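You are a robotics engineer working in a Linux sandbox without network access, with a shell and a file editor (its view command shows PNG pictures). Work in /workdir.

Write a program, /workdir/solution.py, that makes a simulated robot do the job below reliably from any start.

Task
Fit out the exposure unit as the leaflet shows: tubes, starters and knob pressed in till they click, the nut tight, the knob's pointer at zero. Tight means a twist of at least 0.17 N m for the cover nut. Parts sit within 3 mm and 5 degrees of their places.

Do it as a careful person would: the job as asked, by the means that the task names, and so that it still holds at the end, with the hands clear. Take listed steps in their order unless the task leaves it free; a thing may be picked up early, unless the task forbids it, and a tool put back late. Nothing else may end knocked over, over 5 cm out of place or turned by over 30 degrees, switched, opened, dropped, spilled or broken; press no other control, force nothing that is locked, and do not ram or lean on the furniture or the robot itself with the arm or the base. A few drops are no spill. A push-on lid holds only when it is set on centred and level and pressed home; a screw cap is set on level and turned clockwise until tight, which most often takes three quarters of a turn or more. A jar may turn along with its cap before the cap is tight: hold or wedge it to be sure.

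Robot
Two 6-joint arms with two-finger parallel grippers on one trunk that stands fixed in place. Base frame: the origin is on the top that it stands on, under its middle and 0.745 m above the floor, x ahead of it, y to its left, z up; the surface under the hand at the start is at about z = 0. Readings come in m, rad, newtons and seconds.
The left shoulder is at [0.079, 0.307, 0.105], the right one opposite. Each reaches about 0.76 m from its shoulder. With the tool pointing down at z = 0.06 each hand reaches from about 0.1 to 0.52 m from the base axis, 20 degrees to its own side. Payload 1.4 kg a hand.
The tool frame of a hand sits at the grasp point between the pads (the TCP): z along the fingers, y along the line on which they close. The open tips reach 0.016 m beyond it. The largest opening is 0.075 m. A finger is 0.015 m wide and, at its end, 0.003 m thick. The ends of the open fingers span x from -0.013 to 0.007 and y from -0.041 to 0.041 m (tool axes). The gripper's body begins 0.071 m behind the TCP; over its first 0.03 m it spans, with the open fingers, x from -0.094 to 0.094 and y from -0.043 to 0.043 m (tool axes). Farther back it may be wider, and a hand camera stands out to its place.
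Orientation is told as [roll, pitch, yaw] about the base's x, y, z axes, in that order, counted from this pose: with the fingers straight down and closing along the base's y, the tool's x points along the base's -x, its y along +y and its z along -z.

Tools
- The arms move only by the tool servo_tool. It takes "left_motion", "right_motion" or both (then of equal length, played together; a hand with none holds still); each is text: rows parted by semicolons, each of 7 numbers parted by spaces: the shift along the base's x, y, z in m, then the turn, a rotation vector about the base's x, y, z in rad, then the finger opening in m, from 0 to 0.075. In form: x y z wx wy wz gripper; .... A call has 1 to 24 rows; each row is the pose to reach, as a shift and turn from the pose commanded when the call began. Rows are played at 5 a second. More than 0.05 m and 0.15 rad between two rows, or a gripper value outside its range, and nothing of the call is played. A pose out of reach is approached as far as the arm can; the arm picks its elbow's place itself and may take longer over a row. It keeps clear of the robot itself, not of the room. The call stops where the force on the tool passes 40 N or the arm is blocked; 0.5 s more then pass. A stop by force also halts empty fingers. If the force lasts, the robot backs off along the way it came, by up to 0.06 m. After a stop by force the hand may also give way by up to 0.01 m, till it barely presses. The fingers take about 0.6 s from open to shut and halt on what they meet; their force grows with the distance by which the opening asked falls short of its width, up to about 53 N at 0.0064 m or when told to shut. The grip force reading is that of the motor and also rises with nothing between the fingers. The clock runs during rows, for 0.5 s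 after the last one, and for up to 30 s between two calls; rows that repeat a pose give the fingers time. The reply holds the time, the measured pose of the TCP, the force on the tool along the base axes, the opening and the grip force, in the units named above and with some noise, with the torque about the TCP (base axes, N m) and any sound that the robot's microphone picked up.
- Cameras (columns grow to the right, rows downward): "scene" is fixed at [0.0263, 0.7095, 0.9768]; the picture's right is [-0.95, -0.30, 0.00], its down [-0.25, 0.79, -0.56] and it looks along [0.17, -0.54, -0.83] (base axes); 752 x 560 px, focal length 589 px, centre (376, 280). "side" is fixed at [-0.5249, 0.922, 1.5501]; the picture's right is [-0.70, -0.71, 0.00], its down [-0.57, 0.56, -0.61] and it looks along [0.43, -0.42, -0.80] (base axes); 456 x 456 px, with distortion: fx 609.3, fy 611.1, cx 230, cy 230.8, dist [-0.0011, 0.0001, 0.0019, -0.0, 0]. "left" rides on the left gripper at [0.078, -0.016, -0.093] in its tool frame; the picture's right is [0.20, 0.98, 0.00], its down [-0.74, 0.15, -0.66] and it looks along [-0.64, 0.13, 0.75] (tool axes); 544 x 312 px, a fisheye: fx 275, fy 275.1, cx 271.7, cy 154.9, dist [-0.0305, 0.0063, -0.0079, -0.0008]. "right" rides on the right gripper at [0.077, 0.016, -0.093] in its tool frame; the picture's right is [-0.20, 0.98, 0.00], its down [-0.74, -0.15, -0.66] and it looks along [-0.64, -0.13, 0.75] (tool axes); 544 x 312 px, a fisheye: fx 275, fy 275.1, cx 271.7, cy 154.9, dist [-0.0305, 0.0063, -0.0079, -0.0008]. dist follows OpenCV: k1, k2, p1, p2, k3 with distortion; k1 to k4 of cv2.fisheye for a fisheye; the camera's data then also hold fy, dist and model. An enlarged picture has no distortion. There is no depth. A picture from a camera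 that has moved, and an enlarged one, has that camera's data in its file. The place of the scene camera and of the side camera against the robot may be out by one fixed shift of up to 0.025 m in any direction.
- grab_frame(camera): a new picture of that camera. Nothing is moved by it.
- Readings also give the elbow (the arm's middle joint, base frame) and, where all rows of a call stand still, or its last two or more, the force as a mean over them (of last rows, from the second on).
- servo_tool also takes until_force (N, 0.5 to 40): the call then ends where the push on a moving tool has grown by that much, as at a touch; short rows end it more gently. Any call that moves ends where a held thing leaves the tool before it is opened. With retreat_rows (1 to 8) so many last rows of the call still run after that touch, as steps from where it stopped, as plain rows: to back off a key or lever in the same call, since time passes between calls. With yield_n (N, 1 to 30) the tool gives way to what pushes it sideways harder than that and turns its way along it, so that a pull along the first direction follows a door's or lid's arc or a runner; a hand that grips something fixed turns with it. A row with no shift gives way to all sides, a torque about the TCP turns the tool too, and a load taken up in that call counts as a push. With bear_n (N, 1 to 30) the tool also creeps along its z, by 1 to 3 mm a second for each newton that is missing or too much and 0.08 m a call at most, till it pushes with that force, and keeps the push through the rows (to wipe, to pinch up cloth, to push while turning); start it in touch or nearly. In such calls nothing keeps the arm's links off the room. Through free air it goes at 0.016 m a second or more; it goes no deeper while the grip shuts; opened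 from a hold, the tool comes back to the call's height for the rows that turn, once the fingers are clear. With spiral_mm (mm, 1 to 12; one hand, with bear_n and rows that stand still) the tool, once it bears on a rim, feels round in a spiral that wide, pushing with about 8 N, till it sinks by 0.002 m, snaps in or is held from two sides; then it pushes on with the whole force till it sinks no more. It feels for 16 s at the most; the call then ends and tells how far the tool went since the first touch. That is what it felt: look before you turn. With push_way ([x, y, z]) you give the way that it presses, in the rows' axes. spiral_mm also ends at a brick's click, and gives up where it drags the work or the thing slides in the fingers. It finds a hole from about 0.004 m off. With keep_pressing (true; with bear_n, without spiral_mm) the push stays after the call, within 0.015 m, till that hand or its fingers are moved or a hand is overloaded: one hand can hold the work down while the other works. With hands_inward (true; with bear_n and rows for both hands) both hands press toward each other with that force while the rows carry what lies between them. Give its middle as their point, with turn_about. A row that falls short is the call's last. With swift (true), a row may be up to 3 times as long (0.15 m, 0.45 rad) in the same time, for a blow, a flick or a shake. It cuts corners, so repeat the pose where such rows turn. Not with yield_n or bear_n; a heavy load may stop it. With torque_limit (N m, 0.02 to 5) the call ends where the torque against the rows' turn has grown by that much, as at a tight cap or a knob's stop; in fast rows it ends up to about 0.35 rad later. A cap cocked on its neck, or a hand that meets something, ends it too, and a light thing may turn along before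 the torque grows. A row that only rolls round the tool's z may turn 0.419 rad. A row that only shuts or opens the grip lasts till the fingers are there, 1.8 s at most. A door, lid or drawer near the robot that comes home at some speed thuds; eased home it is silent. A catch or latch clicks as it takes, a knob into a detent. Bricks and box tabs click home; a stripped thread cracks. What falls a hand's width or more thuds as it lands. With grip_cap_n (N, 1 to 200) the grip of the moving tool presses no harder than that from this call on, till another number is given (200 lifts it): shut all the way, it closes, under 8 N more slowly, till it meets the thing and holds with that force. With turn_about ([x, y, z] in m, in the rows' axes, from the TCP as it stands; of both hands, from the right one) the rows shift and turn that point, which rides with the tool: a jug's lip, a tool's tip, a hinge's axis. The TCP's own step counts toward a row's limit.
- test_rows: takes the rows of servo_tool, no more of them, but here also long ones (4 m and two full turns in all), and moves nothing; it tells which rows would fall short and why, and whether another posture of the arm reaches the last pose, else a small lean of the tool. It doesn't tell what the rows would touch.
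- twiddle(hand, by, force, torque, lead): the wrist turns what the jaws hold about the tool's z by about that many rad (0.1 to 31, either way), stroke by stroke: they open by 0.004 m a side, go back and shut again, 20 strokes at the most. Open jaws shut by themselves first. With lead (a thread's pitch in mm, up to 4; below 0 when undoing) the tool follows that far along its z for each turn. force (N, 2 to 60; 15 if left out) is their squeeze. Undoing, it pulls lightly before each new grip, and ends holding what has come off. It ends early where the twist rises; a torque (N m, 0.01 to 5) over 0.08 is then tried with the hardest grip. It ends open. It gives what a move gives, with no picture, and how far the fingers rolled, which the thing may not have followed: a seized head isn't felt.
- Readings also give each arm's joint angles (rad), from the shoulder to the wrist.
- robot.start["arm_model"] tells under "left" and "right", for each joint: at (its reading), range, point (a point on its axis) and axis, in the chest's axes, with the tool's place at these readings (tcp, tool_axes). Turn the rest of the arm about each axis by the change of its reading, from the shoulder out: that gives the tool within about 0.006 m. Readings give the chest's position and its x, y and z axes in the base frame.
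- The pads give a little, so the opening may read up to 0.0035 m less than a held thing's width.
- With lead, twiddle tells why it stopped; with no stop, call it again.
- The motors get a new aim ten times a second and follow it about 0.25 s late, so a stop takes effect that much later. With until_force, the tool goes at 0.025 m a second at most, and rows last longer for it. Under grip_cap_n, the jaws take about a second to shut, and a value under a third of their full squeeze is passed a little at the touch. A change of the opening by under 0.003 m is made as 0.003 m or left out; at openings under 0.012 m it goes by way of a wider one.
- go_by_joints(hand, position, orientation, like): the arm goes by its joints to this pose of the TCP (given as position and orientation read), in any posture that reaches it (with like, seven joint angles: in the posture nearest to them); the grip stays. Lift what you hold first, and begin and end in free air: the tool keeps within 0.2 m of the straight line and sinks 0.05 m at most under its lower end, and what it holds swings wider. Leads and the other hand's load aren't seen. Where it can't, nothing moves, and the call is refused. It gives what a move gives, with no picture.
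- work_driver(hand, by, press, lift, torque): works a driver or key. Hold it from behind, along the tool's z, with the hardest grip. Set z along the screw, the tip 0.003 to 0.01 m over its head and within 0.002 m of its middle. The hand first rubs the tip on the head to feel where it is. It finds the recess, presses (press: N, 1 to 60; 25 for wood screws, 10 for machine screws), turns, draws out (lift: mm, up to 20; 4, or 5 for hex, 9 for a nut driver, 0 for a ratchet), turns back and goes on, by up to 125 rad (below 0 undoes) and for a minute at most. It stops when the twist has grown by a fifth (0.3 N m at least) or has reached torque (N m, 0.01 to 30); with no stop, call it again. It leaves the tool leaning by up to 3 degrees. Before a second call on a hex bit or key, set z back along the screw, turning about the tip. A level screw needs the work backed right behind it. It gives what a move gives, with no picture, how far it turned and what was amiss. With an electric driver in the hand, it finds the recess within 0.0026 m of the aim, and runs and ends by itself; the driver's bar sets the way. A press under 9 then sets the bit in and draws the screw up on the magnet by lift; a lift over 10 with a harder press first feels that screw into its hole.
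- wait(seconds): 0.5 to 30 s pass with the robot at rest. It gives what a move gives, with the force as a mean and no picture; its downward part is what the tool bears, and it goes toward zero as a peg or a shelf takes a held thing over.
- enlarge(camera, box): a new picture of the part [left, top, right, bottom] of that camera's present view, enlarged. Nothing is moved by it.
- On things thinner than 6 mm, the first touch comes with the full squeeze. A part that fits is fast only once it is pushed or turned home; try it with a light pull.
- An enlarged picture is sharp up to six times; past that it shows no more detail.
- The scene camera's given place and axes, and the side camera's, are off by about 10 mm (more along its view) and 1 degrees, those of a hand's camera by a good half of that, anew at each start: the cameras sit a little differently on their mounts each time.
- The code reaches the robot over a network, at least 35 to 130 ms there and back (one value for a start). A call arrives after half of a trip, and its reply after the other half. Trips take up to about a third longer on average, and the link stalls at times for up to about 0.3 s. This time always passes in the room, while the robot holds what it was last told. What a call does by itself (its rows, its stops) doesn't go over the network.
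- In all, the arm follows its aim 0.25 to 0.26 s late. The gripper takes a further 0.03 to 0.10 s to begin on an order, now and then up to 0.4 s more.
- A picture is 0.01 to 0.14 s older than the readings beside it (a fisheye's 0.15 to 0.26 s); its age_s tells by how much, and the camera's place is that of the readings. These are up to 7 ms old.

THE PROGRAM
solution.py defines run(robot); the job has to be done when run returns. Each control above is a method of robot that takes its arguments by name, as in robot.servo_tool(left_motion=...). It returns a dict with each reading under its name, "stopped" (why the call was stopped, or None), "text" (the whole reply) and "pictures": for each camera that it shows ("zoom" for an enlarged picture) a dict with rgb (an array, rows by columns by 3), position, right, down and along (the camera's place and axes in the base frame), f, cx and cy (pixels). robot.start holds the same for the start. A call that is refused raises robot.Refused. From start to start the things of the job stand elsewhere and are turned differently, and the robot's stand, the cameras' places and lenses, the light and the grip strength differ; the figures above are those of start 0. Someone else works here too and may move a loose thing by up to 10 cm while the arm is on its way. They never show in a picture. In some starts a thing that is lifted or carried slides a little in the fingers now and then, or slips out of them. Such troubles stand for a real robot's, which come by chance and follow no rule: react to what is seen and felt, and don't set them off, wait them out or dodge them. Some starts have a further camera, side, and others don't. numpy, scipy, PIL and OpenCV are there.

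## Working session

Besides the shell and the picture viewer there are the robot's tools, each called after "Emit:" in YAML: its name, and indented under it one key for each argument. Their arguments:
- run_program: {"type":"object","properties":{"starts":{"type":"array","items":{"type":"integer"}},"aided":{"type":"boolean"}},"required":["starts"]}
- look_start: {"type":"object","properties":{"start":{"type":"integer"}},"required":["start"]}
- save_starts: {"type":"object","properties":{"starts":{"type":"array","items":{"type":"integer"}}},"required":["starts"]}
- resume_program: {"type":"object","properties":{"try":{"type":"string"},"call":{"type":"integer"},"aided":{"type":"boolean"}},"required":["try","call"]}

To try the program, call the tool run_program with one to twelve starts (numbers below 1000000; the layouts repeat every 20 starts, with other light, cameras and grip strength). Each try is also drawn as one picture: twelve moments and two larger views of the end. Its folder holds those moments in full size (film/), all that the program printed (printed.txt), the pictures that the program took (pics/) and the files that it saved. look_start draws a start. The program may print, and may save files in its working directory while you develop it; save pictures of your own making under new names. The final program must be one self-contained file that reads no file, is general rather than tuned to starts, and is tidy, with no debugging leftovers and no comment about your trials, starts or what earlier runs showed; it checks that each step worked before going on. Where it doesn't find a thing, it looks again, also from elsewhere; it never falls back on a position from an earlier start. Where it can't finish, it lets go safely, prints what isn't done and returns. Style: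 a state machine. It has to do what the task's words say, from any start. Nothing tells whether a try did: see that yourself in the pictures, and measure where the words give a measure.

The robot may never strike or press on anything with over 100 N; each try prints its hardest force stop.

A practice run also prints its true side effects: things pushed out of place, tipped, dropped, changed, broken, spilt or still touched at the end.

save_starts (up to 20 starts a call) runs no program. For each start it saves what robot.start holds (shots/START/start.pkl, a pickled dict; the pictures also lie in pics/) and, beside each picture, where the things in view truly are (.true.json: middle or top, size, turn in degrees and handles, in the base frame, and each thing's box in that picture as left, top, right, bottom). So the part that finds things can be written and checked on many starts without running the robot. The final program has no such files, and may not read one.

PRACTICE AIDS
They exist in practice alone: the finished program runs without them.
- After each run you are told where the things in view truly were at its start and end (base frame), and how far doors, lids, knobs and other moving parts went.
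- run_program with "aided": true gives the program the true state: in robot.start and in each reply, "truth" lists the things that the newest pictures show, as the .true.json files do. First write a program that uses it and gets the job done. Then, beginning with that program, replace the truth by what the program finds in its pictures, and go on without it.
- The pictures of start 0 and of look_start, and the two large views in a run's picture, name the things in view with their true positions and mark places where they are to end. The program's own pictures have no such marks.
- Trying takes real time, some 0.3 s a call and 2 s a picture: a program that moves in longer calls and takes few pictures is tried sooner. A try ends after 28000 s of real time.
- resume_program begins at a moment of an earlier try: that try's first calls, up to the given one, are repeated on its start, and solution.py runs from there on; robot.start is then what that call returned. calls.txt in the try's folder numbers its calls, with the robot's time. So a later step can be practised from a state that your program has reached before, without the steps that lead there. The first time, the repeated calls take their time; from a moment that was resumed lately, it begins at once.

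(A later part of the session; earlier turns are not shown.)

```bash
cd /workdir; cat src/h_job.py; cat src/c_models.py
```

```text
# ---------------------------------------------------------------- the job

SWEEP = [(-0.13, -0.27), (-0.11, -0.47), (0.12, -0.41), (0.05, -0.23), (-0.11, 0.33), (0.13, 0.38), (-0.18, 0.0)]
WIDER = [(x, y) for y in np.arange(-0.55, 0.56, 0.22) for x in (-0.25, -0.04, 0.15)]


class Job(Hands):
    """The state machine. Each state is a method that gives the next one."""

    def __init__(self, robot):
        super().__init__(robot)
        self.part = self.move = self.arm = self.lost = None
        self.setbacks, self.rounds, self.ready = [], 0, False

    def run(self, state):
        while state:
            try:
                state = state()
            except (Trouble, self.robot.Refused) as trouble:
                print(f"Setback: {trouble}.")
                self.setbacks.append(self.next_kind())
                state = self.recover if self.setbacks.count(self.next_kind()) < 14 else None
        undone = [f"{kind.name} ({len(self.free_seats(kind))})" for kind in KINDS if self.free_seats(kind)]
        print("Not fitted: " + ", ".join(undone) if undone else "The exposure unit is fitted out.")

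    def next_kind(self):
        return next((kind for kind in KINDS if self.free_seats(kind)), None)

    def free_seats(self, kind):
        return [seat for seat in kind.seats if not any(part.seat is seat for part in self.parts)]

    def set_up(self):
        """Finds the unit, and from it how the arms and their cameras truly stand."""
        for arm in self.arms:
            arm.go(arm.parked)
            self.see_fingers(arm)
        for y in (0.15, -0.1, 0.4):
            for arm in self.arms:
                arm.base = pose((-0.35, -y, TABLE))
            arm = self.look_at((0, 0, 0.03), 0.27)
            fit = arm and find_unit(arm.photo(), UNIT)
            if fit:
                for each in self.arms:
                    each.base = inv(pose(fit.T[:3, 3] * (1, 1, 0), yaw=yaw_of(fit.T))) @ each.base
                self.calibrate(arm)
                self.calibrate(self.other(arm))
                self.ready = True
                return self.survey
        raise Trouble("the unit was not found")

    def survey(self):
        """Looks for the missing parts: where one was lost or where parts are laid out, then at what caught the eye,
        then all over the table."""
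        lost, visited = self.lost, []
        wanted = [self.next_kind()] if self.rounds else KINDS
        agenda = [(0, None, place) for place in ([lost.T[:2, 3]] if lost else SWEEP)] + [(2, None, place) for place in WIDER]
        while agenda and any(kind in wanted for kind in self.missing()):
            fellows = [lost] if lost else [part for part in self.parts if part.kind in self.missing()]
            anchor = np.mean([part.T[:2, 3] for part in fellows or self.parts[:1]] or [(0, 0)], axis=0)
            agenda.sort(key=lambda entry: entry[0] + (entry[0] == 2) * norm(entry[2] - anchor))
            _, kind, place = agenda.pop(0)
            again = sum(norm(np.subtract(place, earlier)) < 0.04 for earlier in visited)
            if kind and (again > 1 or kind not in self.missing() or self.known(kind, place)):
                continue
            visited.append(place)
            arm = self.look_at((*place, 0.01), 0.25 if kind and kind.small else 0.3, roll=CHANCE.uniform(-1.5, 1.5) if again or self.setbacks else None)
            if arm:
                levels = (0, 0.025, 0.05) if lost and norm(place) < 0.25 else (0,)
                agenda += [(1, *lead) for lead in self.scan(arm, levels, sure=0.6 if kind and again else 0.78)]
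        return self.choose

    def choose(self):
        """Takes up the next step of the leaflet, with the part of its kind that is easiest to fit."""
        kind, plans, self.part = self.next_kind(), [], None
        self.rounds += 1
        if kind is None or self.rounds > 70:
            return self.finish
        loose = [part for part in self.parts if part.kind is kind and part.seat is None]
        inside = [part for part in loose if within_unit(part.T)]
        for part in sorted(inside or loose, key=lambda part: -part.T[2, 2]):
            seats = [seat for seat in self.free_seats(kind) if kind.lies_in(part.T, seat)] or self.free_seats(kind)
            move = Move(self, part, seats, min(self.setbacks.count(kind), 2))
            plans.append((move.cost, move, part))
            if move.cost < 4:
                break
        if not plans:
            raise Trouble(f"no {kind.name} was found")
        cost, self.move, self.part = min(plans, key=cheapness)
        self.arm = self.move.arm
        if kind is NUT and NUT.lies_in(self.part.T, NUT.seats[0]):
            return self.tighten
        if not np.isfinite(cost):
            raise Trouble(f"no way was found to grip the {kind.name}")
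        return self.fetch

    def fetch(self):
        part, move = self.part, self.move
        found_again = self.lost and norm(part.T[:3, 3] - self.lost.T[:3, 3]) < 0.008
        self.grasp(part, move, trusting=found_again and part.witness is self.arm)
        self.heard.clear()
        if move.seat is not None and part.kind.clicks and part.kind.lies_in(part.T, move.seat):
            return self.press
        self.arm.bear()
        self.arm.slide(move.backed_off(self.arm.tool, 0.9))
        self.check_hold(self.arm, move)
        return self.shift if move.seat is None else self.seat

    def shift(self):
        """Puts the part where it can be gripped better."""
        self.put_down(self.arm, self.move.end)
        return self.choose

    def seat(self):
        kind = self.part.kind
        for attempt in range(2 if kind is TUBE else 4):
            height = self.insert(self.move, 3 * attempt)
            if height < kind.home:
                return self.press if kind.clicks else self.release
            self.arm.relax()
            self.arm.slide(raised(self.arm.tool, kind.lift - height), 0.04)
        raise Trouble(f"the {kind.name} does not go in")

    def press(self):
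        self.press_home(self.arm)
        if self.last_catch() != "click" and not self.holds_fast(self.arm):
            raise Trouble(f"the {self.part.kind.name} did not click")
        return self.release

    def release(self):
        self.let_go(self.arm)
        if self.last_catch() == "pop":
            return self.choose
        return {NUT: self.tighten, KNOB: self.dial}.get(self.part.kind, self.check)

    def tighten(self):
        """Screws the nut down stroke by stroke until it is tight."""
        self.arm, tools = self.turning_arc(self.part, NUT.seats[0])
        self.come_round(self.arm, self.part, tools[0])
        for _ in range(10 * 72 // (len(tools) - 1)):
            if self.run_down(self.arm, tools) and self.pull_tight(self.arm, tools):
                self.let_go(self.arm)
                return self.check
        raise Trouble("the nut does not get tight")

    def dial(self):
        """Turns the knob until its pointer is at zero."""
        arm, knob, seat = self.arm, self.part, KNOB.seats[0]
        for _ in range(8):
            angle = self.see_pointer(arm, knob)
            if abs(angle) < 2 * DEG:
                return self.check
            arm, tools = self.turning_arc(knob, seat)
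            self.arm, tool, turn = arm, tools[len(tools) // 2], np.clip(-1.1 * angle, -0.04 * len(tools), 0.04 * len(tools))
            self.come_round(arm, knob, tool)
            self.pinch(arm, KNOB, KNOB.widths[0], LIGHT)
            about = pose(seat[:3, 3])
            turns = [about @ pose(yaw=a) @ inv(about) @ arm.tool for a in np.linspace(0, turn, 2 + int(abs(turn) / 0.08))[1:]]
            arm.follow(arm.links_for(np.array(turns)), free=False)
            self.let_go(arm)
            knob.T = knob.T @ pose(yaw=turn)
        raise Trouble("the knob's pointer does not come to zero")

    def check(self):
        """Makes sure by eye that the part sits in its seat."""
        part, kind = self.part, self.part.kind
        seat = NUT.seats[0] if kind is NUT else self.move.seat
        if not self.sits(self.arm, part, seat):
            raise Trouble(f"the {kind.name} does not sit in its place")
        part.seat, self.lost = seat, None
        return self.inspect if len(kind.seats) > 1 and not self.free_seats(kind) else self.choose

    def inspect(self):
        """Looks over the other parts of a set once the last one is in."""
        kind = self.part.kind
        self.look_at(np.mean(kind.seats, 0)[:3, 3], 0.2 + kind.radius / 2, [self.arm])
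        for part in [part for part in self.parts if part.kind is kind and part is not self.part]:
            if not self.sits(self.arm, part, part.seat):
                self.part, part.seat = part, None
                raise Trouble(f"a {kind.name} has left its place")
        return self.choose

    def recover(self):
        """Frees the hands, and looks anew for the part that gave trouble."""
        arm = self.arm
        if arm and arm.held and arm.width > 0.002 and self.last_catch() != "click":
            self.put_away(arm, self.move.start)
        elif arm and arm.opening < WIDE:
            self.let_go(arm)
        if self.setbacks.count(self.next_kind()) > 9:
            return self.finish
        if self.part in self.parts and self.part.seat is None:
            self.parts.remove(self.part)
            self.lost = self.part
        return self.take_bearings if self.ready else self.set_up

    def take_bearings(self):
        """Makes sure where the unit stands; if it has been moved, the world frame goes with it."""
        arm = self.look_at((0, 0, 0.03), 0.27, roll=CHANCE.uniform(-1, 1))
        if arm and not self.see_unit(arm, arm.photo()):
            fit = find_unit(arm.photo(), SHELL)
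            if not fit:
                raise Trouble("the unit was not found")
            back = inv(pose(fit.T[:3, 3] * (1, 1, 0), yaw=yaw_of(fit.T)))
            self.board = back @ self.board
            for part in self.parts:
                part.T = back @ part.T if part.seat is None else part.T
            for each in self.arms:
                each.base = back @ each.base
                each.allow_for_drift(0.003)
            self.see_unit(arm, arm.photo())
        return self.survey

    def finish(self):
        for arm in self.arms:
            self.travel(arm, arm.parked)


def run(robot):
    job = Job(robot)
    job.run(job.set_up)
# ---------------------------------------------------------------- the kit and the hand
# The world frame is the unit's: its origin is the unit's middle on the board's top, x points away from the robot.

TABLE = -0.009
FLOOR, RIM, LEDGE = 0.006, 0.055, 0.047
LAMP_BAY, TIMER_BAY = 0.041, -0.122
HOLDERS, SOCKETS = (-0.067, -0.029, 0.029, 0.067), (-0.069, -0.024, 0.024, 0.069)
SIDES = [*[box(s * 0.096, s * 0.1, -0.165, 0.165, 0, RIM, BLUE) for s in (-1, 1)],
         *[box(-0.1, 0.1, s * 0.161, s * 0.165, 0, RIM, BLUE) for s in (-1, 1)], box(-0.096, 0.096, -0.083, -0.079, FLOOR, RIM, BLUE)]


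def unit_shape():
    blocks = [*SIDES, box(-0.1, 0.1, -0.165, 0.165, 0, FLOOR, BLUE),
              box(-0.096, 0.096, -0.079, -0.074, FLOOR, LEDGE, BLUE), box(-0.096, 0.096, 0.156, 0.161, FLOOR, LEDGE, BLUE)]
    for s in (-1, 1):
        blocks.append(box(s * 0.089, s * 0.096, -0.161, -0.083, FLOOR, LEDGE, BLUE))
        mouth, end, back = LAMP_BAY + s * np.array([0.094, 0.1073, 0.112])
        for x in HOLDERS:
            blocks += [box(x - 0.012, x + 0.012, mouth, back, FLOOR, 0.0194, WHITE),
                       box(x - 0.012, x + 0.012, end, back, FLOOR, 0.0318, WHITE)]
            blocks += [box(x + k * 0.0085, x + k * 0.012, mouth, back, FLOOR, 0.0318, WHITE) for k in (-1, 1)]
    rounds = [(0, TIMER_BAY, 0.003, 0, FLOOR, 0.066, STEEL)]
    for x in SOCKETS:
        rounds += [(x, TIMER_BAY, 0.0145, 0.0111, FLOOR, 0.016, WHITE), (x, TIMER_BAY, 0.0111, 0, FLOOR, 0.008, WHITE)]
    return Shape(blocks, rounds)


UNIT = unit_shape()
SHELL = Shape([*SIDES, box(-0.096, 0.096, -0.161, 0.161, 0, LEDGE, HAND)])  # what shows of the unit whatever is in it

TIP, FRONT = 0.016, 0.006
FINGER = [(0, 0.0113, 0, 0.0029), (0.0243, 0.0325, 0.0004, 0.0066), (0.044, 0.0498, 0.0016, 0.013),
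          (0.058, 0.07, 0.002, 0.019), (0.066, 0.098, 0.0025, 0.0235), (0.085, 0.098, 0.0025, 0.024)]
MOUNT = pose((0.0773, -0.016, -0.093), rot((-0.5995, -0.488, 1.3037)))


def hand_shape(opening, shown=0, slack=0.0):
    """The hand in the tool frame, grown by `slack`; the `shown` pieces nearest to the tips count as a model to fit.

    FINGER lists a finger's sections: height over the tip, width, inner face and outer face."""
    blocks = [box(-0.092, 0.012, -0.052, 0.052, -0.095, -0.066, HAND)]
    for side in (-1, 1):
        cuts = [(TIP - h + slack, (FRONT - width - slack, FRONT + h / 60 + slack, side * (opening / 2 + inner - slack),
                                   side * (opening / 2 + outer + slack))) for h, width, inner, outer in FINGER]
        blocks += [wedge(*a, *b, BLACK if k < shown else HAND) for k, (a, b) in enumerate(zip(cuts, cuts[1:]))]
    return Shape(blocks)


def hand_points(opening):
    """Points on the underside of the hand in the tool frame: those of the fingers, and those of the body."""
    h = np.r_[np.arange(0, 0.03, 0.003), np.arange(0.03, 0.07, 0.005)]
    width, inner, outer = (np.interp(h, *np.array(FINGER)[:, [0, k]].T) for k in (1, 2, 3))
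    lines = [(0, inner), (1, inner), (0, outer), (0.5, outer), (1, outer)]
    fingers = [np.c_[FRONT - back * width, side * (opening / 2 + y), TIP - h] for back, y in lines for side in (-1, 1)]
    rail = itertools.product((-0.092, -0.06, -0.025, 0.012), np.linspace(-0.052, 0.052, 9), [-0.068])
    camera = itertools.product((0.066, 0.08), (-0.03, -0.015, 0, 0.015, 0.03), [-0.076])
    behind = itertools.product([0.094], (-0.03, -0.015, 0, 0.015, 0.03), [-0.092])
    return np.vstack(fingers), np.array([*rail, *camera, *behind, (0.03, 0, -0.1), (0.05, 0, -0.095)])


def grips(points, closing, approach, tilts, depth):
    """Tool poses that pinch at the points, with the tips `depth` past them, tilted about the closing direction."""
    poses = []
    for point, y, tilt in itertools.product(points, (np.array(closing), -np.array(closing)), tilts):
        z = rot(y * tilt * DEG) @ approach
        poses.append(pose(point + z * (depth - TIP), np.c_[np.cross(y, z), y, z]))
    return np.array(poses)


class Kind:
    """A kind of part: its model, where it can be gripped, and where and how it goes into the unit.

    paint: the colour by which it is spotted. turns: the motions that leave the part as it is.
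    grips: families of tool poses, each with the width between the pads and a cost for holding badly.
    Heights over the seat: from `lift` it comes straight down, at `entry` it first meets the unit, under `home` it is
    in, and at `drop` it is let go. guides: the rims that it has to pass (height, direction, dip, leeway).
    A part without guides is a round fit: a peg, or else it has a bore that goes over a pin."""

    def __init__(self, name, paint, shape, grips, turns, seats, lift, entry, home, drop=0.0, guides=(), peg=False,
                 clicks=False, lean=35, weight=0.2):
        self.name, self.paint, self.shape, self.turns, self.seats = name, paint, shape, turns, seats
        self.lift, self.entry, self.home, self.drop = lift, entry, home, drop
        self.guides, self.peg, self.clicks, self.lean = guides, peg, clicks, lean * DEG
        self.weight, self.radius = weight, norm(shape.points, axis=1).max()
        self.round, self.small, self.broad = len(turns) > 2, self.radius < 0.05, np.all(shape.hi[:2] > 0.03)
        self.cloud = shape.points[np.unique(np.round(shape.points / min(self.radius / 4, 0.008)), axis=0, return_index=True)[1]]
        if self.broad:
            underside = np.mgrid[shape.lo[0]:shape.hi[0]:0.018, shape.lo[1]:shape.hi[1]:0.018, shape.lo[2]:0:1]
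            self.cloud = np.vstack([self.cloud, underside.reshape(3, -1).T])
        free = [(G, width, cost) for width, cost, poses in grips for G in poses
                if not shape.contains(apply(G, np.vstack(hand_points(width + 0.004))), 0.0005).any()]
        self.grips, self.widths, costs = (np.array(column) for column in zip(*free))
        self.costs = costs + 12 * norm(self.grips[:, :3, 3] * (1, 1, self.round), axis=1) * (not self.small)

    def nearest(self, T, other):
        """Of the poses that look just like T, the one nearest to the other."""
        T = min(T @ self.turns, key=lambda turned: norm(turned[:3, 2 * self.round:3] - other[:3, 2 * self.round:3]))
        return pose(T[:3, 3], turn_onto(other[:3, 2], T[:3, 2]) @ other[:3, :3]) if self.round else T

    def lies_in(self, T, seat):
        """Whether a part at T has entered the seat, though it may not be home."""
        off = gap(T, self.nearest(seat, T))
        return norm(off[:2]) < 0.005 and -0.008 < off[2] < self.home + 0.002 and norm(off[3:5]) < 8 * DEG

    def tidy(self, T):
        """The pose of a round part with its x axis upward, so that its grips come out level."""
        if not self.round or abs(T[2, 2]) > 0.999:
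            return T
        y = unit(np.cross(T[:3, 2], EZ))
        return pose(T[:3, 3], np.c_[np.cross(y, T[:3, 2]), y, T[:3, 2]])

    def resting(self, R, x, y, level):
        """The pose with this attitude in which the part just touches the level."""
        return pose((x, y, level - (self.shape.points @ R[2]).min()), R)


TILTS, STEEP = np.arange(-40, 41, 8), np.r_[-np.arange(46, 181, 7), np.arange(46, 181, 7)]
ALONG_Y, LYING = np.c_[EZ, EX, EY], np.c_[EZ, -EY, EX]


def round_grips(height):
    return np.vstack([grips([EZ * height], EY, -EZ, TILTS, 0.007), grips([EZ * height], EY, -EZ, STEEP, 0.005)])


REFLECTOR = Kind(
    "reflector", STEEL,
    Shape([box(-0.0945, 0.0945, -0.0925, 0.0925, -0.012, -0.011, STEEL), box(-0.0018, 0.0018, -0.0925, 0.0925, -0.011, 0.0115, STEEL),
           *[box(s * 0.093, s * 0.0945, -0.0925, 0.0925, -0.011, -0.0003, STEEL) for s in (-1, 1)]]),
    [(0.006, 0, grips([(0, y, 0.003) for y in (-0.04, -0.02, 0, 0.02, 0.04)], EX, -EZ, TILTS, 0.009))], spins(2),
    [pose((0, LAMP_BAY, FLOOR + 0.012))], lift=0.07, entry=RIM - FLOOR, home=0.006, weight=1.8,
    guides=[(0.049, EX, 0.0065, 0.003), (0.026, EY, 0.0055, 0.003)])
TUBE = Kind(
    "tube", VIOLET,
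    Shape(rounds=[(0, 0, 0.00785, 0, -0.098, 0.098, VIOLET), (0, 0, 0.00785, 0, -0.106, -0.098, STEEL), (0, 0, 0.00785, 0, 0.098, 0.106, STEEL)]),
    [(0.015, cost, grips([EZ * z for z in (-0.048, 0, 0.048)], EY, -EX, TILTS, depth)) for depth, cost in ((0.007, 0), (0.004, 1))],
    np.array([pose(R=rot(EX * flip) @ rot(EZ * roll)) for flip in (0, np.pi) for roll in (0, -0.15, 0.15)]),
    [pose((x, LAMP_BAY, 0.0277), ALONG_Y) for x in HOLDERS], lift=0.04, entry=0.012, home=0.005, clicks=True,
    guides=[(0.012, EY, 0.0045, 0.005)])
STARTER = Kind(
    "starter", GREEN,
    Shape(rounds=[(0, 0, 0.01065, 0, -0.017, 0.0027, WHITE), (0, 0, 0.01065, 0, 0.0027, 0.0096, GREEN), (0, 0, 0.01065, 0, 0.0096, 0.017, WHITE)]),
    [(0.021, 0, round_grips(0.01)), (0.035, 0, grips([EZ * 0], EZ, -EX, TILTS, 0.004))], spins(24),
    [pose((x, TIMER_BAY, 0.0255)) for x in SOCKETS], lift=0.045, entry=0.008, home=0.0045, peg=True, clicks=True)
COVER = Kind(
    "timer cover", BLACK,
    Shape([box(-0.095, 0.095, -0.038, 0.038, -0.013, -0.005, BLACK), box(0.03, 0.08, -0.0043, 0.0043, -0.005, 0.013, BLACK)],
          [(-0.056, 0, 0.0027, 0, -0.005, 0.005, STEEL), (0, 0, 0.0033, 0, -0.005, -0.0049, STEEL)]),
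    [(0.0095, 0, grips([(x, 0, 0.005) for x in (0.038, 0.05)], EY, -EZ, TILTS, 0.007))], spins(1),
    [pose((0, TIMER_BAY, LEDGE + 0.013))], lift=0.035, entry=0.019, home=0.004, weight=1.2)
NUT = Kind(
    "nut", BRASS,
    Shape(rounds=[(0, 0, 0.0118, 0.0033, -0.003, 0.008, BRASS), (0, 0, 0.0075, 0.0033, -0.008, -0.003, BRASS)]),
    [(0.0232, 0, round_grips(0.003)), (0.0164, 0, grips([EZ * 0], EZ, -EX, TILTS, 0.004))], spins(24),
    [pose((0, TIMER_BAY, RIM + 0.008))], lift=0.025, entry=0.011, home=0.008, drop=0.004, lean=25)
POINTER, KNOB_BODY = box(0.002, 0.0135, -0.0014, 0.0014, 0.0087, 0.009, WHITE), (0, 0, 0.0148, 0, -0.009, 0.0087, RED)
KNOB = Kind(
    "knob", RED,
    Shape([POINTER], [KNOB_BODY]),
    [(0.03, 0, combine(spins(12), grips([EZ * 0.002], EY, -EZ, [-48, *TILTS, 48], 0.006)))], spins(1),
    [pose((-0.056, TIMER_BAY, RIM + 0.009))], lift=0.025, entry=0.01, home=0.006, clicks=True)
PANE = Kind(
    "pane", BLACK,
    Shape([box(s * 0.083, s * 0.095, -0.119, 0.119, -0.009, 0.0087, BLACK) for s in (-1, 1)]
          + [box(-0.083, 0.083, s * 0.107, s * 0.119, -0.009, 0.0087, BLACK) for s in (-1, 1)]),
    [(0.012, 0, combine(spins(2), grips([(*middle + along * np.cross(across, EZ)[:2], 0.003 + abs(tilt) * 7e-5)], across, -EZ, [tilt], 0.006)))
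     for middle, across in (((0.089, 0), EX), ((0, 0.113), EY)) for along in (-0.03, 0, 0.03) for tilt in TILTS],
    spins(2), [pose((0, LAMP_BAY, LEDGE + 0.009))], lift=0.03, entry=0.008, home=0.0055, drop=0.004, lean=41, weight=2.0,
    guides=[(0.008, EX + EY, 0.003, 0.003)])
KINDS = (REFLECTOR, TUBE, STARTER, COVER, NUT, KNOB, PANE)

BOARD_EDGES = (-0.195, 0.375, -0.47, 0.47)
BOARD = Shape([box(*BOARD_EDGES, TABLE, 0, GROUND)])
LEAFLET = Shape([box(0.17 + h / 2, 0.37, -0.215, 0.215, 0, h + 0.055, HAND) for h in (0, 0.055, 0.11, 0.165, 0.22)])
WALLS = Shape([box(0.39, 0.5, -0.9, 1, 0, 1, HAND), box(-0.7, 0.5, -0.9, -0.68, 0, 1, HAND)])
TUBE_REST = Shape([box(-0.18, -0.04, y0, y1, 0, top, BLACK) for y0, y1, top in ((0.255, 0.395, 0.004), (0.255, 0.265, 0.018), (0.385, 0.395, 0.018))])
CRADLE = 0.0113
POSTS = np.array([(0, 0, 0), (0.06, 0.3, 0), (0.06, -0.3, 0)])  # the mast and the shoulders, in the robot's base frame
FEET = [box(0.02, 0.1, y - 0.1, y + 0.1, 0, 0.022, HAND) for y in POSTS[1:, 1]]
STAND = Shape(FEET, [(0, 0, 0.065, 0, 0, 0.3, HAND), *[(x, y, 0.055, 0, 0, 0.16, HAND) for x, y, _ in POSTS[1:]]])
KEEP_OUT = Shape(FEET, [(0, 0, 0.07, 0, 0, 0.3, HAND),
                        *[(x, y, r, 0, 0, top, HAND) for x, y, _ in POSTS[1:] for r, top in ((0.08, 0.12), (0.07, 0.17))]])
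```

```bash
cd /workdir; cat src/b_vision.py
```

```text
# ---------------------------------------------------------------- pictures and model fitting

GROUND, BLUE, WHITE, BLACK, STEEL, GREEN, RED, BRASS, VIOLET, HAND = range(10)
PAINT = np.array([(150, 138, 118), (65, 90, 125), (235, 230, 222), (50, 50, 50), (150, 148, 145), (45, 140, 75),
                  (205, 40, 40), (175, 125, 25), (180, 165, 220), (50, 50, 50)], float)
CHANNELS = np.array([[1 / 3, 1 / 3, 1 / 3], [-1, 0, 1], [-0.6, 1.2, -0.6]])


class View:
    """A picture with its camera. `T` is the camera's pose as far as it is known."""

    def __init__(self, picture, gains=1.0):
        self.rgb = np.minimum(np.asarray(picture["rgb"]) * gains + 0.5, 255).astype(np.uint8)
        self.blown = np.maximum(self.rgb, picture["rgb"])[..., 2] > 250
        axes = np.array([picture["right"], picture["down"], picture["along"]], float).T
        self.T = pose(picture["position"], squared_up(axes))
        self.f = np.array([picture["f"], picture.get("fy", picture["f"])], float)
        self.c = np.array([picture["cx"], picture["cy"]], float) - 0.5
        self.k = np.array(picture["dist"], float) if picture.get("model") == "fisheye" else None
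        self.size = np.array(self.rgb.shape[1::-1])
        self.channels = (self.rgb.astype(np.float32) @ CHANNELS.T).astype(np.float32)
        self.cover, self.slopes = [], {}
        self.open = np.ones(self.rgb.shape[:2], bool)

    def bend(self, angle):
        return angle * (1 + sum(k * angle ** (2 * i + 2) for i, k in enumerate(self.k)))

    def project(self, P):
        X = (P - self.T[:3, 3]) @ self.T[:3, :3]
        if self.k is None:
            return X[..., :2] / np.maximum(X[..., 2:], 1e-4) * self.f + self.c
        r = norm(X[..., :2], axis=-1, keepdims=True) + 1e-12
        return X[..., :2] / r * self.bend(np.minimum(np.arctan2(r, X[..., 2:]), 1.4)) * self.f + self.c

    def rays(self, uv):
        m = (np.asarray(uv, float) - self.c) / self.f
        if self.k is not None:
            r = norm(m, axis=-1, keepdims=True) + 1e-12
            angles = np.linspace(0, 1.4, 200)
            m = m / r * np.tan(np.interp(r, self.bend(angles), angles))
        return unit(np.concatenate([m, np.ones_like(m[..., :1])], -1)) @ self.T[:3, :3].T

    def on_level(self, uv, z):
        """Where the rays through these pixels meet the level plane at height z."""
        d = self.rays(uv)
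        return self.T[:3, 3] + d * ((z - self.T[2, 3]) / np.minimum(d[..., 2:], -1e-3))

    def inside(self, uv, margin=3):
        ok = np.all((uv >= margin) & (uv <= self.size - 1 - margin), axis=-1)
        if self.k is not None:
            ok &= norm((uv - self.c) / self.f, axis=-1) < 0.98
        return ok

    def pixels(self, uv):
        """The rows and columns of the pixels nearest to uv."""
        u, v = np.moveaxis(np.clip(np.rint(uv), 0, self.size - 1).astype(int), -1, 0)
        return v, u

    def lattice(self, step):
        return np.mgrid[0:self.size[1]:step, 0:self.size[0]:step].transpose(1, 2, 0)[..., ::-1].astype(float)

    def levelled(self, cell):
        """The same picture as a camera at this place would take it looking straight down, a pixel for each cell."""
        half = int(1.4 * self.T[2, 3] / cell)
        top = View({"rgb": np.zeros((2 * half, 2 * half, 3), np.uint8), "position": self.T[:3, 3], "right": -EY,
                    "down": -EX, "along": -EZ, "f": self.T[2, 3] / cell, "cx": half, "cy": half})
        uv = self.project(top.on_level(top.lattice(1), 0)).astype(np.float32)
        top.channels = cv2.remap(cv2.GaussianBlur(self.channels, (0, 0), 0.8), uv, None, cv2.INTER_LINEAR)
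        top.open = self.inside(uv, 6) & self.open[self.pixels(uv)]
        return top

    def blank_out(self, bodies):
        """Marks the pixels that show these bodies or the hand as of no use."""
        uv = self.lattice(3)
        free = np.isinf(cast([*bodies, *self.cover], self.T[:3, 3], self.rays(uv).reshape(-1, 3))[0])
        free = ndimage.binary_erosion(free.reshape(uv.shape[:2]) & self.inside(uv, 0), border_value=1)
        self.open = np.kron(free, np.ones((3, 3), bool))[:self.size[1], :self.size[0]]

    def painted(self):
        """For each paint, which pixels could have it."""
        r, g, b = np.log(cv2.GaussianBlur(self.rgb, (0, 0), 0.7) + 8.0).transpose(2, 0, 1)
        red, blue, light = r - g, b - g, np.exp(g - np.percentile(g, 85))
        grey = (np.abs(red + 0.02) < 0.08) & (np.abs(blue - 0.025) < 0.11)
        soft = cv2.GaussianBlur(self.rgb.astype(np.float32), (0, 0), 0.9)
        lead = soft[..., 1:2] - soft + 128
        greener = np.minimum(lead - cv2.medianBlur(np.clip(lead, 0, 255).astype(np.uint8), 25), lead - 126)[..., ::2].min(2) > 5
        return {BLUE: (red < -0.08) & (blue > 0.1), WHITE: (red > -0.2) & (red < 0.4) & (np.abs(blue) < 0.17),
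                BLACK: grey & (light < 0.75), STEEL: grey | (light > 1.3), GREEN: (red < -0.25) & (blue < -0.08) | greener,
                RED: red > 0.5, VIOLET: (blue > 0.1) & (red > 0.14 - blue) & (red > -0.08) | self.blown,
                BRASS: (blue < -0.3 - red) & (red > -0.05) & (red < 0.45)}

    def pixel_size(self, p):
        return norm(p - self.T[:3, 3], axis=-1) / self.f[0]

    def slope(self, blur):
        """Colour gradients (rows, columns, direction, channel), scaled to read as the height of a step."""
        if blur not in self.slopes:
            soft = cv2.GaussianBlur(self.channels, (0, 0), blur)
            both = [cv2.Sobel(soft, cv2.CV_32F, dx, 1 - dx, ksize=1) for dx in (1, 0)]
            self.slopes = {blur: np.stack(both, 2) * (1.25 * blur)}
        return self.slopes[blur]


def box(x0, x1, y0, y1, z0, z1, paint):
    return wedge(z0, (x0, x1, y0, y1), z1, (x0, x1, y0, y1), paint)


def wedge(z0, section0, z1, section1, paint):
    """The block between two level rectangles (x0, x1, y0, y1): its eight corners and its paint."""
    levels = sorted([(z0, section0), (z1, section1)])
    return [(x, y, z) for z, s in levels for x in sorted(s[:2]) for y in sorted(s[2:])], paint


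class Shape:
    """A rigid model made of blocks and of rounds along z (x, y, radius, bore, z0, z1, paint)."""

    FACES = np.array([(0, 1, 2), (4, 6, 5), (0, 4, 1), (2, 3, 6), (0, 2, 4), (1, 5, 3)])
    EDGES = np.array([(a, a | bit) for a in range(8) for bit in (1, 2, 4) if not a & bit])

    def __init__(self, blocks=(), rounds=()):
        self.corners = np.array([corners for corners, _ in blocks], float).reshape(-1, 8, 3)
        self.paints = np.array([paint for _, paint in blocks], int)
        self.rounds = np.array(rounds, float).reshape(-1, 7)
        a, b, c = (self.corners[:, self.FACES[:, k]] for k in range(3))
        self.normals = unit(np.cross(b - a, c - a))
        self.offsets = (self.normals * a).sum(2)
        self.points = self.edges(np.zeros(3), lambda at: np.full(len(at), 0.004))[0]
        self.lo, self.hi = self.points.min(0), self.points.max(0)
        ring = spins(12)[:, :3, 0]
        self.pieces = [*self.corners, *[np.vstack([(x, y, z) + r * ring for z in zs]) for x, y, r, _, *zs, _ in self.rounds]]

    def contains(self, P, margin):
        """Which of the points lie in the shape grown by the margin."""
        x, y, r, _, z0, z1, _ = self.rounds.T
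        in_block = (np.einsum("...i,kfi->...kf", P, self.normals) < self.offsets + margin).all(-1).any(-1)
        X, Y, Z = np.moveaxis(P[..., None], -2, 0)
        return in_block | ((np.hypot(X - x, Y - y) < r + margin) & (Z > z0 - margin) & (Z < z1 + margin)).any(-1)

    @staticmethod
    def passing(eye, d, centres, radii):
        """The pairs of a ray and a ball that it passes through."""
        to = centres - eye
        return np.nonzero((to ** 2).sum(1) - (d @ to.T) ** 2 < radii ** 2)

    def block_hits(self, eye, d):
        centres = self.corners.mean(1)
        ray, k = self.passing(eye, d, centres, norm(self.corners - centres[:, None], axis=2).max(1))
        rate = np.einsum("pfi,pi->pf", self.normals[k], d[ray])
        t = (self.offsets - self.normals @ eye)[k] / np.where(rate == 0, 1e-12, rate)
        enter = np.where(rate < 0, t, -np.inf)
        hit = enter.max(1) <= np.where(rate < 0, np.inf, t).min(1)
        ray, k, enter = ray[hit], k[hit], enter[hit]
        yield ray, enter.max(1), self.paints[k], self.normals[k, enter.argmax(1)]

    def round_hits(self, eye, d):
        x, y, r, _, z0, z1, _ = self.rounds.T
        ray, k = self.passing(eye, d, np.c_[x, y, (z0 + z1) / 2], np.hypot(r, (z1 - z0) / 2))
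        x, y, r, bore, z0, z1, paint = self.rounds[k].T
        flat, rise, e = d[ray] * (1, 1, 0), d[ray, 2] + 1e-12, np.c_[eye[0] - x, eye[1] - y, 0 * x]
        a, b = (flat ** 2).sum(1) + 1e-12, (flat * e).sum(1)
        for radius, side in ((r, 1), (bore, -1)):
            root = b * b - a * ((e * e).sum(1) - radius ** 2)
            t = (-b - side * np.sqrt(np.abs(root))) / a
            hit = (root > 0) & (eye[2] + t * rise > z0) & (eye[2] + t * rise < z1)
            yield ray[hit], t[hit], paint[hit], side * unit(e + t[:, None] * flat)[hit]
        t = (np.where(rise < 0, z1, z0) - eye[2]) / rise
        off = norm(e + t[:, None] * flat, axis=1)
        hit = (off < r) & (off >= bore)
        yield ray[hit], t[hit], paint[hit], -np.sign(rise[hit])[:, None] * EZ

    def hits(self, eye, d):
        """All that the rays d from eye meet: the ray's number, depth, paint and surface normal."""
        if len(self.corners):
            yield from self.block_hits(eye, d)
        if len(self.rounds):
            yield from self.round_hits(eye, d)

    def edges(self, eye, step):
        """Points and directions on all that may show as an edge from eye; step(points) gives their spacing."""
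        lines, P, D = [self.corners[:, self.EDGES].reshape(-1, 2, 3)], [], []
        for x, y, r, bore, z0, z1, _ in self.rounds:
            for radius, z in itertools.product((r, bore)[:1 + (bore > 0)], (z0, z1)):
                count = np.clip(2 * np.pi * radius / step(np.array([[x, y, z]]))[0], 8, 48)
                a = np.linspace(0, 2 * np.pi, int(count), endpoint=False)
                P.append(np.c_[x + radius * np.cos(a), y + radius * np.sin(a), np.full(len(a), z)])
                D.append(np.c_[-np.sin(a), np.cos(a), 0 * a])
            e = eye[:2] - (x, y)
            for side in (-1, 1):
                a = np.arctan2(e[1], e[0]) + side * np.arccos(r / max(norm(e), r))
                lines.append([[(x + r * np.cos(a), y + r * np.sin(a), z) for z in (z0, z1)]])
        start, end = np.concatenate(lines).transpose(1, 0, 2)
        counts = np.minimum(np.rint(norm(end - start, axis=1) / step((start + end) / 2)), 90).astype(int)
        line = np.repeat(np.arange(len(counts)), counts)
        share = (np.arange(len(line)) - (counts.cumsum() - counts)[line] + 0.5) / counts[line]
        P.append(start[line] + share[:, None] * (end - start)[line])
        D.append(unit(end - start)[line])
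        return np.vstack(P), np.vstack(D)


def cast(bodies, eye, d):
    """Depth, paint and surface normal of what the rays d from eye meet first among the (shape, pose) pairs."""
    depth, paint, normal = np.full(len(d), np.inf), np.zeros(len(d), int), np.tile(EZ, (len(d), 1))
    for shape, T in bodies:
        for ray, t, colour, n in shape.hits(apply(inv(T), eye), d @ T[:3, :3]):
            nearer = np.flatnonzero((t > 0) & (t < depth[ray]))
            k = nearer[np.argsort(-t[nearer])]
            depth[ray[k]], paint[ray[k]], normal[ray[k]] = t[k], colour[k], n[k] @ T[:3, :3].T
    return depth, paint, normal


class Outline:
    """The edge points of a shape that a view shows, with the change of colour to expect across each."""

    def __init__(self, view, shape, T, others=(), spacing=7, clip=True):
        eye = view.T[:3, 3]
        P, D = shape.edges(apply(inv(T), eye), lambda at: spacing * view.pixel_size(apply(T, at)))
        W = apply(T, P)
        uv = view.project(W)
        along = (view.project(W + 1e-4 * D @ T[:3, :3].T) - uv) / 1e-4
        reach = norm(W - eye, axis=1)
        keep = ((W - eye) @ view.T[:3, 2] > 0.02) & (norm(along, axis=1) * reach > 0.25 * view.f[0])
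        self.total = int(keep.sum())
        if clip:
            keep &= view.inside(uv)
        P, uv, reach, n = P[keep], uv[keep], reach[keep], unit(along[keep]) @ [[0, 1], [-1, 0]]
        bodies = [(shape, T), *others, *view.cover]
        pixel, rays = reach / view.f[0], [view.rays(uv + s * n) for s in (-0.3, 0.3)]
        (ta, pa, na), (tb, pb, nb) = (cast(bodies, eye, d) for d in rays)
        behind = (np.minimum([ta, tb], 9) - reach) / pixel
        touch = (np.abs(behind * (np.array(rays) * [na, nb]).sum(2)) < 1) & (np.abs(behind) < 25)
        seen = touch.any(0) & (touch | (behind > -2.5)).all(0) & (pa != HAND) & (pb != HAND)
        keep = seen & ((pa != pb) | ((na * nb).sum(1) < 0.6) | (~touch & (behind > 10)).any(0))
        _, first = np.unique(np.round(P * 5000), axis=0, return_index=True)
        keep &= np.isin(np.arange(len(P)), first)
        self.view, self.P, self.n = view, P[keep], n[keep]
        pa, pb, na, nb = pa[keep], pb[keep], na[keep], nb[keep]
        a, b = (PAINT[p] * (0.55 + 0.45 * np.maximum(m[:, 2:], 0)) @ CHANNELS.T for p, m in ((pa, na), (pb, nb)))
        change = b - a
        vague = ((pa == GROUND) | (pb == GROUND)) & (pa != BLACK) & (pb != BLACK)
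        change[vague, 0] *= 0.25
        shiny = (pa == STEEL) | (pb == STEEL) | vague & ((pa == WHITE) | (pb == WHITE))
        self.signed = (norm(change, axis=1) > 28) & ~shiny & ((pa != pb) | (pa == WHITE))
        self.change = unit(change)
        self.weight = np.where(self.signed, 1.0, 0.6)

    def response(self, step):
        """How much the colour steps (points, ..., channel) look like each point's edge, from 0 to 1."""
        extra = (slice(None),) + (None,) * (step.ndim - 2)
        size = np.where(self.signed[extra], np.maximum((step * self.change[extra]).sum(-1), 0), norm(step, axis=-1))
        return size ** 2 / (size ** 2 + np.where(self.signed, 22.0, 14.0)[extra] ** 2), size

    def score(self, T, shifts, blur):
        """The mean response with the shape at T moved by each of the shifts."""
        uv = self.view.project(apply(T, self.P)[:, None] + shifts[None])
        pixels = self.view.pixels(uv)
        slope = self.view.slope(blur)[pixels]
        step = slope[:, :, 0] * self.n[:, :1, None] + slope[:, :, 1] * self.n[:, 1:, None]
        good = np.where(self.view.inside(uv) & self.view.open[pixels], self.response(step)[0], 0.25)
        return self.weight @ good / max(self.weight.sum(), 8)

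    def candidates(self, T, width):
        """Edges found across each point within `width` pixels: their offsets and strengths."""
        uv = self.view.project(apply(T, self.P))
        s = np.arange(-width - 2.0, width + 2.1, 0.5)
        across = uv[:, None] + s[None, :, None] * self.n[:, None]
        tangent = (self.n @ [[0, -1], [1, 0]])[:, None]
        colour = sum(cv2.remap(self.view.channels, (across + t * tangent).astype(np.float32), None, cv2.INTER_LINEAR,
                               borderMode=cv2.BORDER_REPLICATE) for t in (-2, -1, 0, 1, 2)) / 5
        good, size = self.response(ndimage.gaussian_filter1d(colour, 1.6, axis=1, order=1) * 6.0)
        left, middle, right = size[:, :-2], size[:, 1:-1], size[:, 2:]
        peak = (middle > left) & (middle >= right)
        offset = s[1:-1] + 0.25 * (left - right) / np.where(peak, left - 2 * middle + right, -1e9)
        return offset, np.where(peak, good[:, 1:-1], 0)

    def jacobian(self, T):
        W = apply(T, self.P)
        uv = self.view.project(W)
        push = np.stack([((self.view.project(W + 1e-5 * e) - uv) * self.n).sum(1) / 1e-5 for e in np.eye(3)], 1)
        return np.c_[push, np.cross(W - T[:3, 3], push)]


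class Fit:
    """A shape's pose refined on the edges in some views, from a guess T with covariance `prior`."""

    def __init__(self, views, shape, T, prior, others=(), widths=(12, 6, 3, 1.5, 1), spacing=7, centre=None):
        belief = np.linalg.inv(prior + 1e-12 * np.eye(6))
        centre = T if centre is None else centre
        self.T, self.cov, self.support, self.points = T, prior, 0.0, 0
        for width in widths:
            outlines = [o for o in (Outline(v, shape, self.T, others, spacing) for v in views) if len(o.P)]
            if not outlines:
                self.support, self.points = 0.0, 0
                return
            found = [o.candidates(self.T, int(np.ceil(2.5 * width))) for o in outlines]
            offset, strength = (np.vstack(part) for part in zip(*found))
            J = np.vstack([o.jacobian(self.T) for o in outlines])
            weight = np.concatenate([o.weight for o in outlines])
            drift, step = gap(self.T, centre), np.zeros(6)
            for sigma in width * np.array([1, 1, 0.8, 0.8, 0.6, 0.6]):
                near = strength * np.exp(-0.5 * ((offset - (J @ step)[:, None]) / sigma) ** 2)
                sure = near.sum(1)
                target = (near * offset).sum(1) / (sure + 1e-9)
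                w = weight * sure / (sure + 0.25) / (sigma + 0.5) ** 2 * min(1.0, 80 / len(J))
                H = J.T @ (J * w[:, None]) + belief
                step = np.linalg.solve(H, J.T @ (w * target) - belief @ drift)
            self.T, self.cov = moved(self.T, step[:3], step[3:]), np.linalg.inv(H)
            close = strength * np.exp(-0.5 * ((offset - (J @ step)[:, None]) / 1.5) ** 2)
            self.support, self.points = float(weight @ close.max(1) / weight.sum()), len(J)


def search(view, shape, poses, shifts, blur, others=(), keep=1, spacing=10):
    """The best few of all poses combined with all shifts, each with its score."""
    found = []
    for T in poses:
        outline = Outline(view, shape, T, others, spacing, clip=False)
        if len(outline.P):
            scores = np.concatenate([outline.score(T, part, blur) for part in np.array_split(shifts, 1 + len(shifts) // 800)])
            found.append((scores.max(), moved(T, shifts[scores.argmax()])))
    return sorted(found, key=lambda entry: -entry[0])[:keep]


def grid(reach, step, a=EX, b=EY):
    """Shifts that fill a disc in the plane of a and b."""
    ticks = np.arange(-np.ceil(reach / step), np.ceil(reach / step) + 1) * step
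    return np.array([u * a + v * b for u in ticks for v in ticks if np.hypot(u, v) <= reach + step / 2])


def locate(view, shape, T, cov, others=(), tries=14):
    """The best fit of a shape that is expected at T with covariance cov; it searches first if the doubt is wide."""
    P = apply(T, shape.points)
    shown = P[view.inside(view.project(P))]
    middle = (shown if len(shown) else P).mean(0)
    pixel, arm = view.pixel_size(middle), lever(middle - T[:3, 3])[:3]
    across = view.T[:3, :2].T @ arm
    doubt = np.sqrt(np.linalg.eigvalsh(across @ cov @ across.T).max()) / pixel
    if doubt < 6:
        return Fit([view], shape, T, cov, others, widths=(max(doubt, 3), 3, 1.5, 1))
    steps = np.random.default_rng(1).multivariate_normal(np.zeros(6), cov, tries) * (np.arange(tries) > 0)[:, None]
    steps -= steps @ across.T @ np.linalg.solve(across @ cov @ across.T, across @ cov)
    blur = float(np.clip(np.rint(doubt / 8), 2, 6))
    shifts = grid(2.8 * doubt * pixel, 1.5 * blur * pixel, *view.T[:3, :2].T)
    found = search(view, shape, [moved(T, step[:3], step[3:]) for step in steps], shifts, blur, others, keep=3)
    fits = [Fit([view], shape, start, cov, others, widths=(8, 5, 3, 1.5, 1), centre=T) for _, start in found or [(0, T)]]
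    return max(fits, key=lambda fit: fit.support)


def likeness(view, shape, T, others):
    """How far the picture has the shape's paints where the shape should show, and how much of it is in sight."""
    eye, uv = view.T[:3, 3], np.clip(view.project(apply(T, shape.points)), -view.size, 2 * view.size)
    uv = np.stack(np.meshgrid(*np.linspace(uv.min(0), uv.max(0), 48).T), -1).reshape(-1, 2)
    rays = view.rays(uv)
    depth, paint, _ = cast([(shape, T)], eye, rays)
    shown = (depth < cast([*others, *view.cover], eye, rays)[0] + 0.002) & view.inside(uv) & np.isfinite(depth)
    masks, counts = view.painted(), np.bincount(paint[shown], minlength=HAND)
    counts[STEEL] *= counts[STEEL] == counts.sum()
    shares = [masks[p][view.pixels(uv[shown & (paint == p)])].mean() for p in masks if counts[p]]
    weights = [np.sqrt(counts[p]) for p in masks if counts[p]]
    return np.average(shares, weights=weights) if shares else 0.0, shown.sum() / max(np.isfinite(depth).sum(), 1)
```

```bash
cd /workdir; cat /tmp/a5.py; cat /tmp/a1.py; cat /tmp/h2.py; cat ck.py; cat rp.py
```

```text
import sys
exec(open('/workdir/ck.py').read())
old={}; exec(''.join(open(f).read()+'\n\n' for f in sorted(glob.glob('/tmp/src_ctx11/[a-z]_*.py'))),old)
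def test(run,ck,ns,kind,Tt,level,drop=True):
    job,_,_=load_ck(run+'/'+ck); job.parts=[p for p in job.parts if p.kind is not kind or p.seat is not None]
    for n in ns:
        a,v=view_at(run,n,job)
        if not v.inside(v.project(Tt[:3,3])): continue
        v.blank_out([(LEAFLET, job.board), (STAND, a.base), *[(p.kind.shape,p.T) for p in job.parts if p.seat is None]]+[(UNIT,pose())]*(level==0))
        t0=time.time(); g=find_large(v,kind,level,job.bodies()); t1=time.time()
        print(n,a.name,level,'%.1fs'%(t1-t0), g and ((gap(g.T,kind.nearest(Tt,g.T))*[1000,1000,1000,57,57,57]).round(1),'sup %.2f alike %.2f shown %.2f'%(g.support,likeness(v,kind.shape,g.T,job.bodies())[0],g.shown)),flush=True)
run='runs/019_start17'
test(run,'ck_0488_choose.pkl',[n for n in frames(run,553) if n>433],COVER,pose((-0.037,-0.213,0.013),yaw=2*DEG),0)
run='runs/019_start0'
for level in (0.025,0.05): test(run,'ck_0739_choose.pkl',[686,691,693,742,746,749,864,867,922,928],PANE,pose((0.0,0.0265,0.055),rot(EX*-5*DEG)),level)
exec(open('/workdir/ck.py').read())
def load(n):
    rgb,T,f,c,k,tool,taken,width,parts,board=pickle.load(open('/tmp/held_%d.pkl'%n,'rb'))
    v=View(dict(rgb=rgb,position=T[:3,3],right=T[:3,0],down=T[:3,1],along=T[:3,2],f=f[0],cx=c[0]+.5,cy=c[1]+.5))
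    v.cover=[(hand_shape(width,slack=0.001),tool)]
    K={k.name:k for k in KINDS}
    return v,tool,taken,width,[(UNIT,pose())]+[(K[n].shape,T) for n,T in parts]
for n in (658,666,668):
    v,tool,taken,width,others=load(n)
    T=tool@taken; res=[]
    rng=np.random.default_rng(0)
    piv=tool@pose(0.01*EZ)
    for i in range(150):
        rail=T[:3,1]
        Tn=moved(piv,rng.normal(0,0.002,3)*(1,1,1),rail*rng.uniform(-12,12)*DEG+tool[:3,1]*rng.normal(0,3)*DEG)@inv(piv)@T
        f=Fit([v],PANE.shape,Tn,spread(0.005,5),others,widths=(8,5,3,1.5,1))
        res.append((f.support,f.T))
    res.sort(key=lambda e:-e[0])
    print(n,'width',width)
    for s,Tn in res[:4]:
        g=gap(Tn,T); print('  %.2f'%s,g[:3]*1000,g[3:]/DEG, 'at grip', (apply(Tn@inv(T),piv[:3,3])-piv[:3,3])*1000)
    Image.fromarray(overlay(v,[(PANE.shape,res[0][1],(255,0,255))],others)).save('/tmp/o%d.png'%n)
def raw(v): return dict(rgb=v.rgb, blown=v.blown, T=v.T, f=v.f, c=v.c, k=v.k)
_sh = Bench.see_held
def see_held(self, arm, view):
    save_ck(self, 'held'); r0 = raw(view); r = _sh(self, arm, view)
    pickle.dump(dict(view=r0, arm=arm.name, seen=r, grip=arm.grip, T=arm.tool @ arm.grip), open('v_%04d_held.pkl' % STATE['n'], 'wb')); return r
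Bench.see_held = see_held
_see = Bench.see
def see(self, arm, view, shape, T, cov, others, *a, **k):
    kind = next((x for x in KINDS if x.shape is shape), None)
    if kind: save_ck(self, 'part'); r0 = raw(view)
    r = _see(self, arm, view, shape, T, cov, others, *a, **k)
    if kind: pickle.dump(dict(view=r0, arm=arm.name, kind=kind.name, T0=T, cov=cov, T=r), open('v_%04d_part.pkl' % STATE['n'], 'wb'))
    return r
Bench.see = see
_fs = find_small
def find_small(view, kind, place, level, others):
    r = _fs(view, kind, place, level, others); j = STATE['job']; save_ck(j, 'small')
    pickle.dump(dict(view=raw(view), cover=view.cover[0][1], kind=kind.name, place=place, level=level, T=r and r.T, sup=r and r.support), open('v_%04d_small.pkl' % STATE['n'], 'wb')); return r
locate = _locate
# offline: load a checkpoint with the present sources
import pickle, sys, glob, json, time, os
exec(''.join(open(f).read()+'\n\n' for f in sorted(glob.glob('/workdir/src/[a-z]_*.py'))))
from PIL import Image
np.set_printoptions(precision=4, suppress=True, linewidth=200)
SHARED = {('kind', i): k for i, k in enumerate(KINDS)}
SHARED.update({('seat', i, j): x for i, k in enumerate(KINDS) for j, x in enumerate(k.seats)})
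def load_ck(path, robot=None):
    class U(pickle.Unpickler):
        def persistent_load(s, k): return robot if k == ('robot',) else globals()[k[1]] if k[0] == 'cls' else SHARED[k]
    return U(open(path, 'rb')).load()
def pic(f,g=1.0):
    d=json.load(open(f[:-4]+'.json')); d['rgb']=np.array(Image.open(f).convert('RGB')); return View(d,g)
class _R: pass
def gains_of(run,name,memo={}):
    if (run,name) not in memo:
        r=_R(); r.start=pickle.load(open('/workdir/shots/%d/start.pkl'%int(run.split('start')[-1]),'rb')); memo[run,name]=Arm(r,name,[]).gains
    return memo[run,name]
def frames(run,last=10**9):
    return [k+1 for k,l in enumerate([l.split() for l in open(f'{run}/calls.txt') if l[0].isdigit()]) if l[3]=='grab_frame' and k<last]
def overlay(view, bodies, others=(), r=0):
    im = view.rgb.copy()
    for sh, T, col in bodies:
        o = Outline(view, sh, T, others, 4)
        for u, v in view.project(apply(T, o.P)): cv2.circle(im, (int(round(u)), int(round(v))), r, col, -1)
    return im
def view_at(run, n, job):
    """the grab_frame picture of call n with the calibration of job"""
    calls=[l.split() for l in open(f'{run}/calls.txt') if l[0].isdigit()]
    k=sum(c[3]=='grab_frame' for c in calls[:n]); assert calls[n-1][3]=='grab_frame', calls[n-1]
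    files=sorted([f for f in glob.glob(f'{run}/pics/*.png') if f.endswith(('left.png','right.png')) and not os.path.basename(f).startswith('000')],key=lambda f:int(os.path.basename(f).split('_')[0]))
    f=files[k-1]; a=job.arms[f.endswith('right.png')]
    tr=[e for e in pickle.load(open(f'{run}/trace.pkl','rb')) if e['name']==a.name]
    e=[e for e in tr if e['n']<n][-1]; nx=[e for e in tr if e['n']>n]
    a.q=e['q']; a.aim=nx[0]['aim0'] if nx else a.q.copy(); a.load=e['load']; a.width=float(re.search(a.name+r'_grip_width: (\S+)',e['text']).group(1))
    v=pic(f,a.gains if hasattr(a,"gains") else gains_of(run,a.name)); v.T=a.lens.T=a.tool@a.mount; v.cover=[(hand_shape(a.width,slack=0.001),a.tool)]
    return a,v
# replay a recorded run with the program that made it; HOOK file is exec'd in its namespace first
import sys, os, pickle, glob, json, re, ast
import numpy as np
from PIL import Image
class End(BaseException): pass
class Replay:
    class Refused(Exception): pass
    def __init__(s, run, last=10**9):
        s.run = run; s.start = pickle.load(open('/workdir/shots/%d/start.pkl' % int(run.split('start')[-1]), 'rb'))
        s.trace = {e['n']: e for e in pickle.load(open(run + '/trace.pkl', 'rb'))}
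        s.files = sorted([f for f in glob.glob(run + '/pics/*.png') if not os.path.basename(f).startswith('000')], key=lambda f: int(os.path.basename(f).split('_')[0]))
        s.n = s.k = 0; s.last = last; s.warned = False
        s.calls = [l.split()[3] for l in open(run + '/calls.txt') if l[0].isdigit()]
    def step(s, name):
        s.n += 1
        if s.n > s.last or s.n > len(s.calls): raise End
        if s.calls[s.n - 1] != name: print('DIVERGED', s.n, name); raise End
    def servo_tool(s, **kw):
        s.step('servo_tool')
        if s.n not in s.trace: raise s.Refused('refused')
        e = s.trace[s.n]; r = dict(text=e['text'], stopped=e['stopped'])
        if kw != e['kw'] and not s.warned: print('differs from', s.n); s.warned = True
        for l in e['text'].split('\n'):
            k, _, v = l.partition(': ')
            try: r[k] = ast.literal_eval(v)
            except Exception: pass
        return r
    def test_rows(s, **kw):
        s.step('test_rows'); l = [l for l in open(s.run + '/log.txt') if l.startswith('[%d]   TEXT test_rows' % s.n)]
        return dict(text=l[0], stopped=None)
    def pic(s, name):
        s.step(name); f = s.files[s.k]; s.k += 1
        d = json.load(open(f[:-4] + '.json')); d['rgb'] = np.array(Image.open(f).convert('RGB'))
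        return dict(text='', stopped=None, pictures={f[:-4].split('_')[-1]: d})
    def grab_frame(s, **kw): return s.pic('grab_frame')
    def enlarge(s, **kw): return s.pic('enlarge')
if __name__ == '__main__':
    run = os.path.abspath(sys.argv[1]); hook = open(sys.argv[2]).read(); last = int(sys.argv[3]) if len(sys.argv) > 3 else 10**9
    out = '/tmp/rp/' + os.path.basename(run); os.makedirs(out, exist_ok=True); os.chdir(out)
    ns = dict(__name__='__main__', RUN=run); exec(open(run + '/solution.py').read(), ns); exec(hook, ns)
    try: ns['run'](Replay(run, last))
    except End: pass
```

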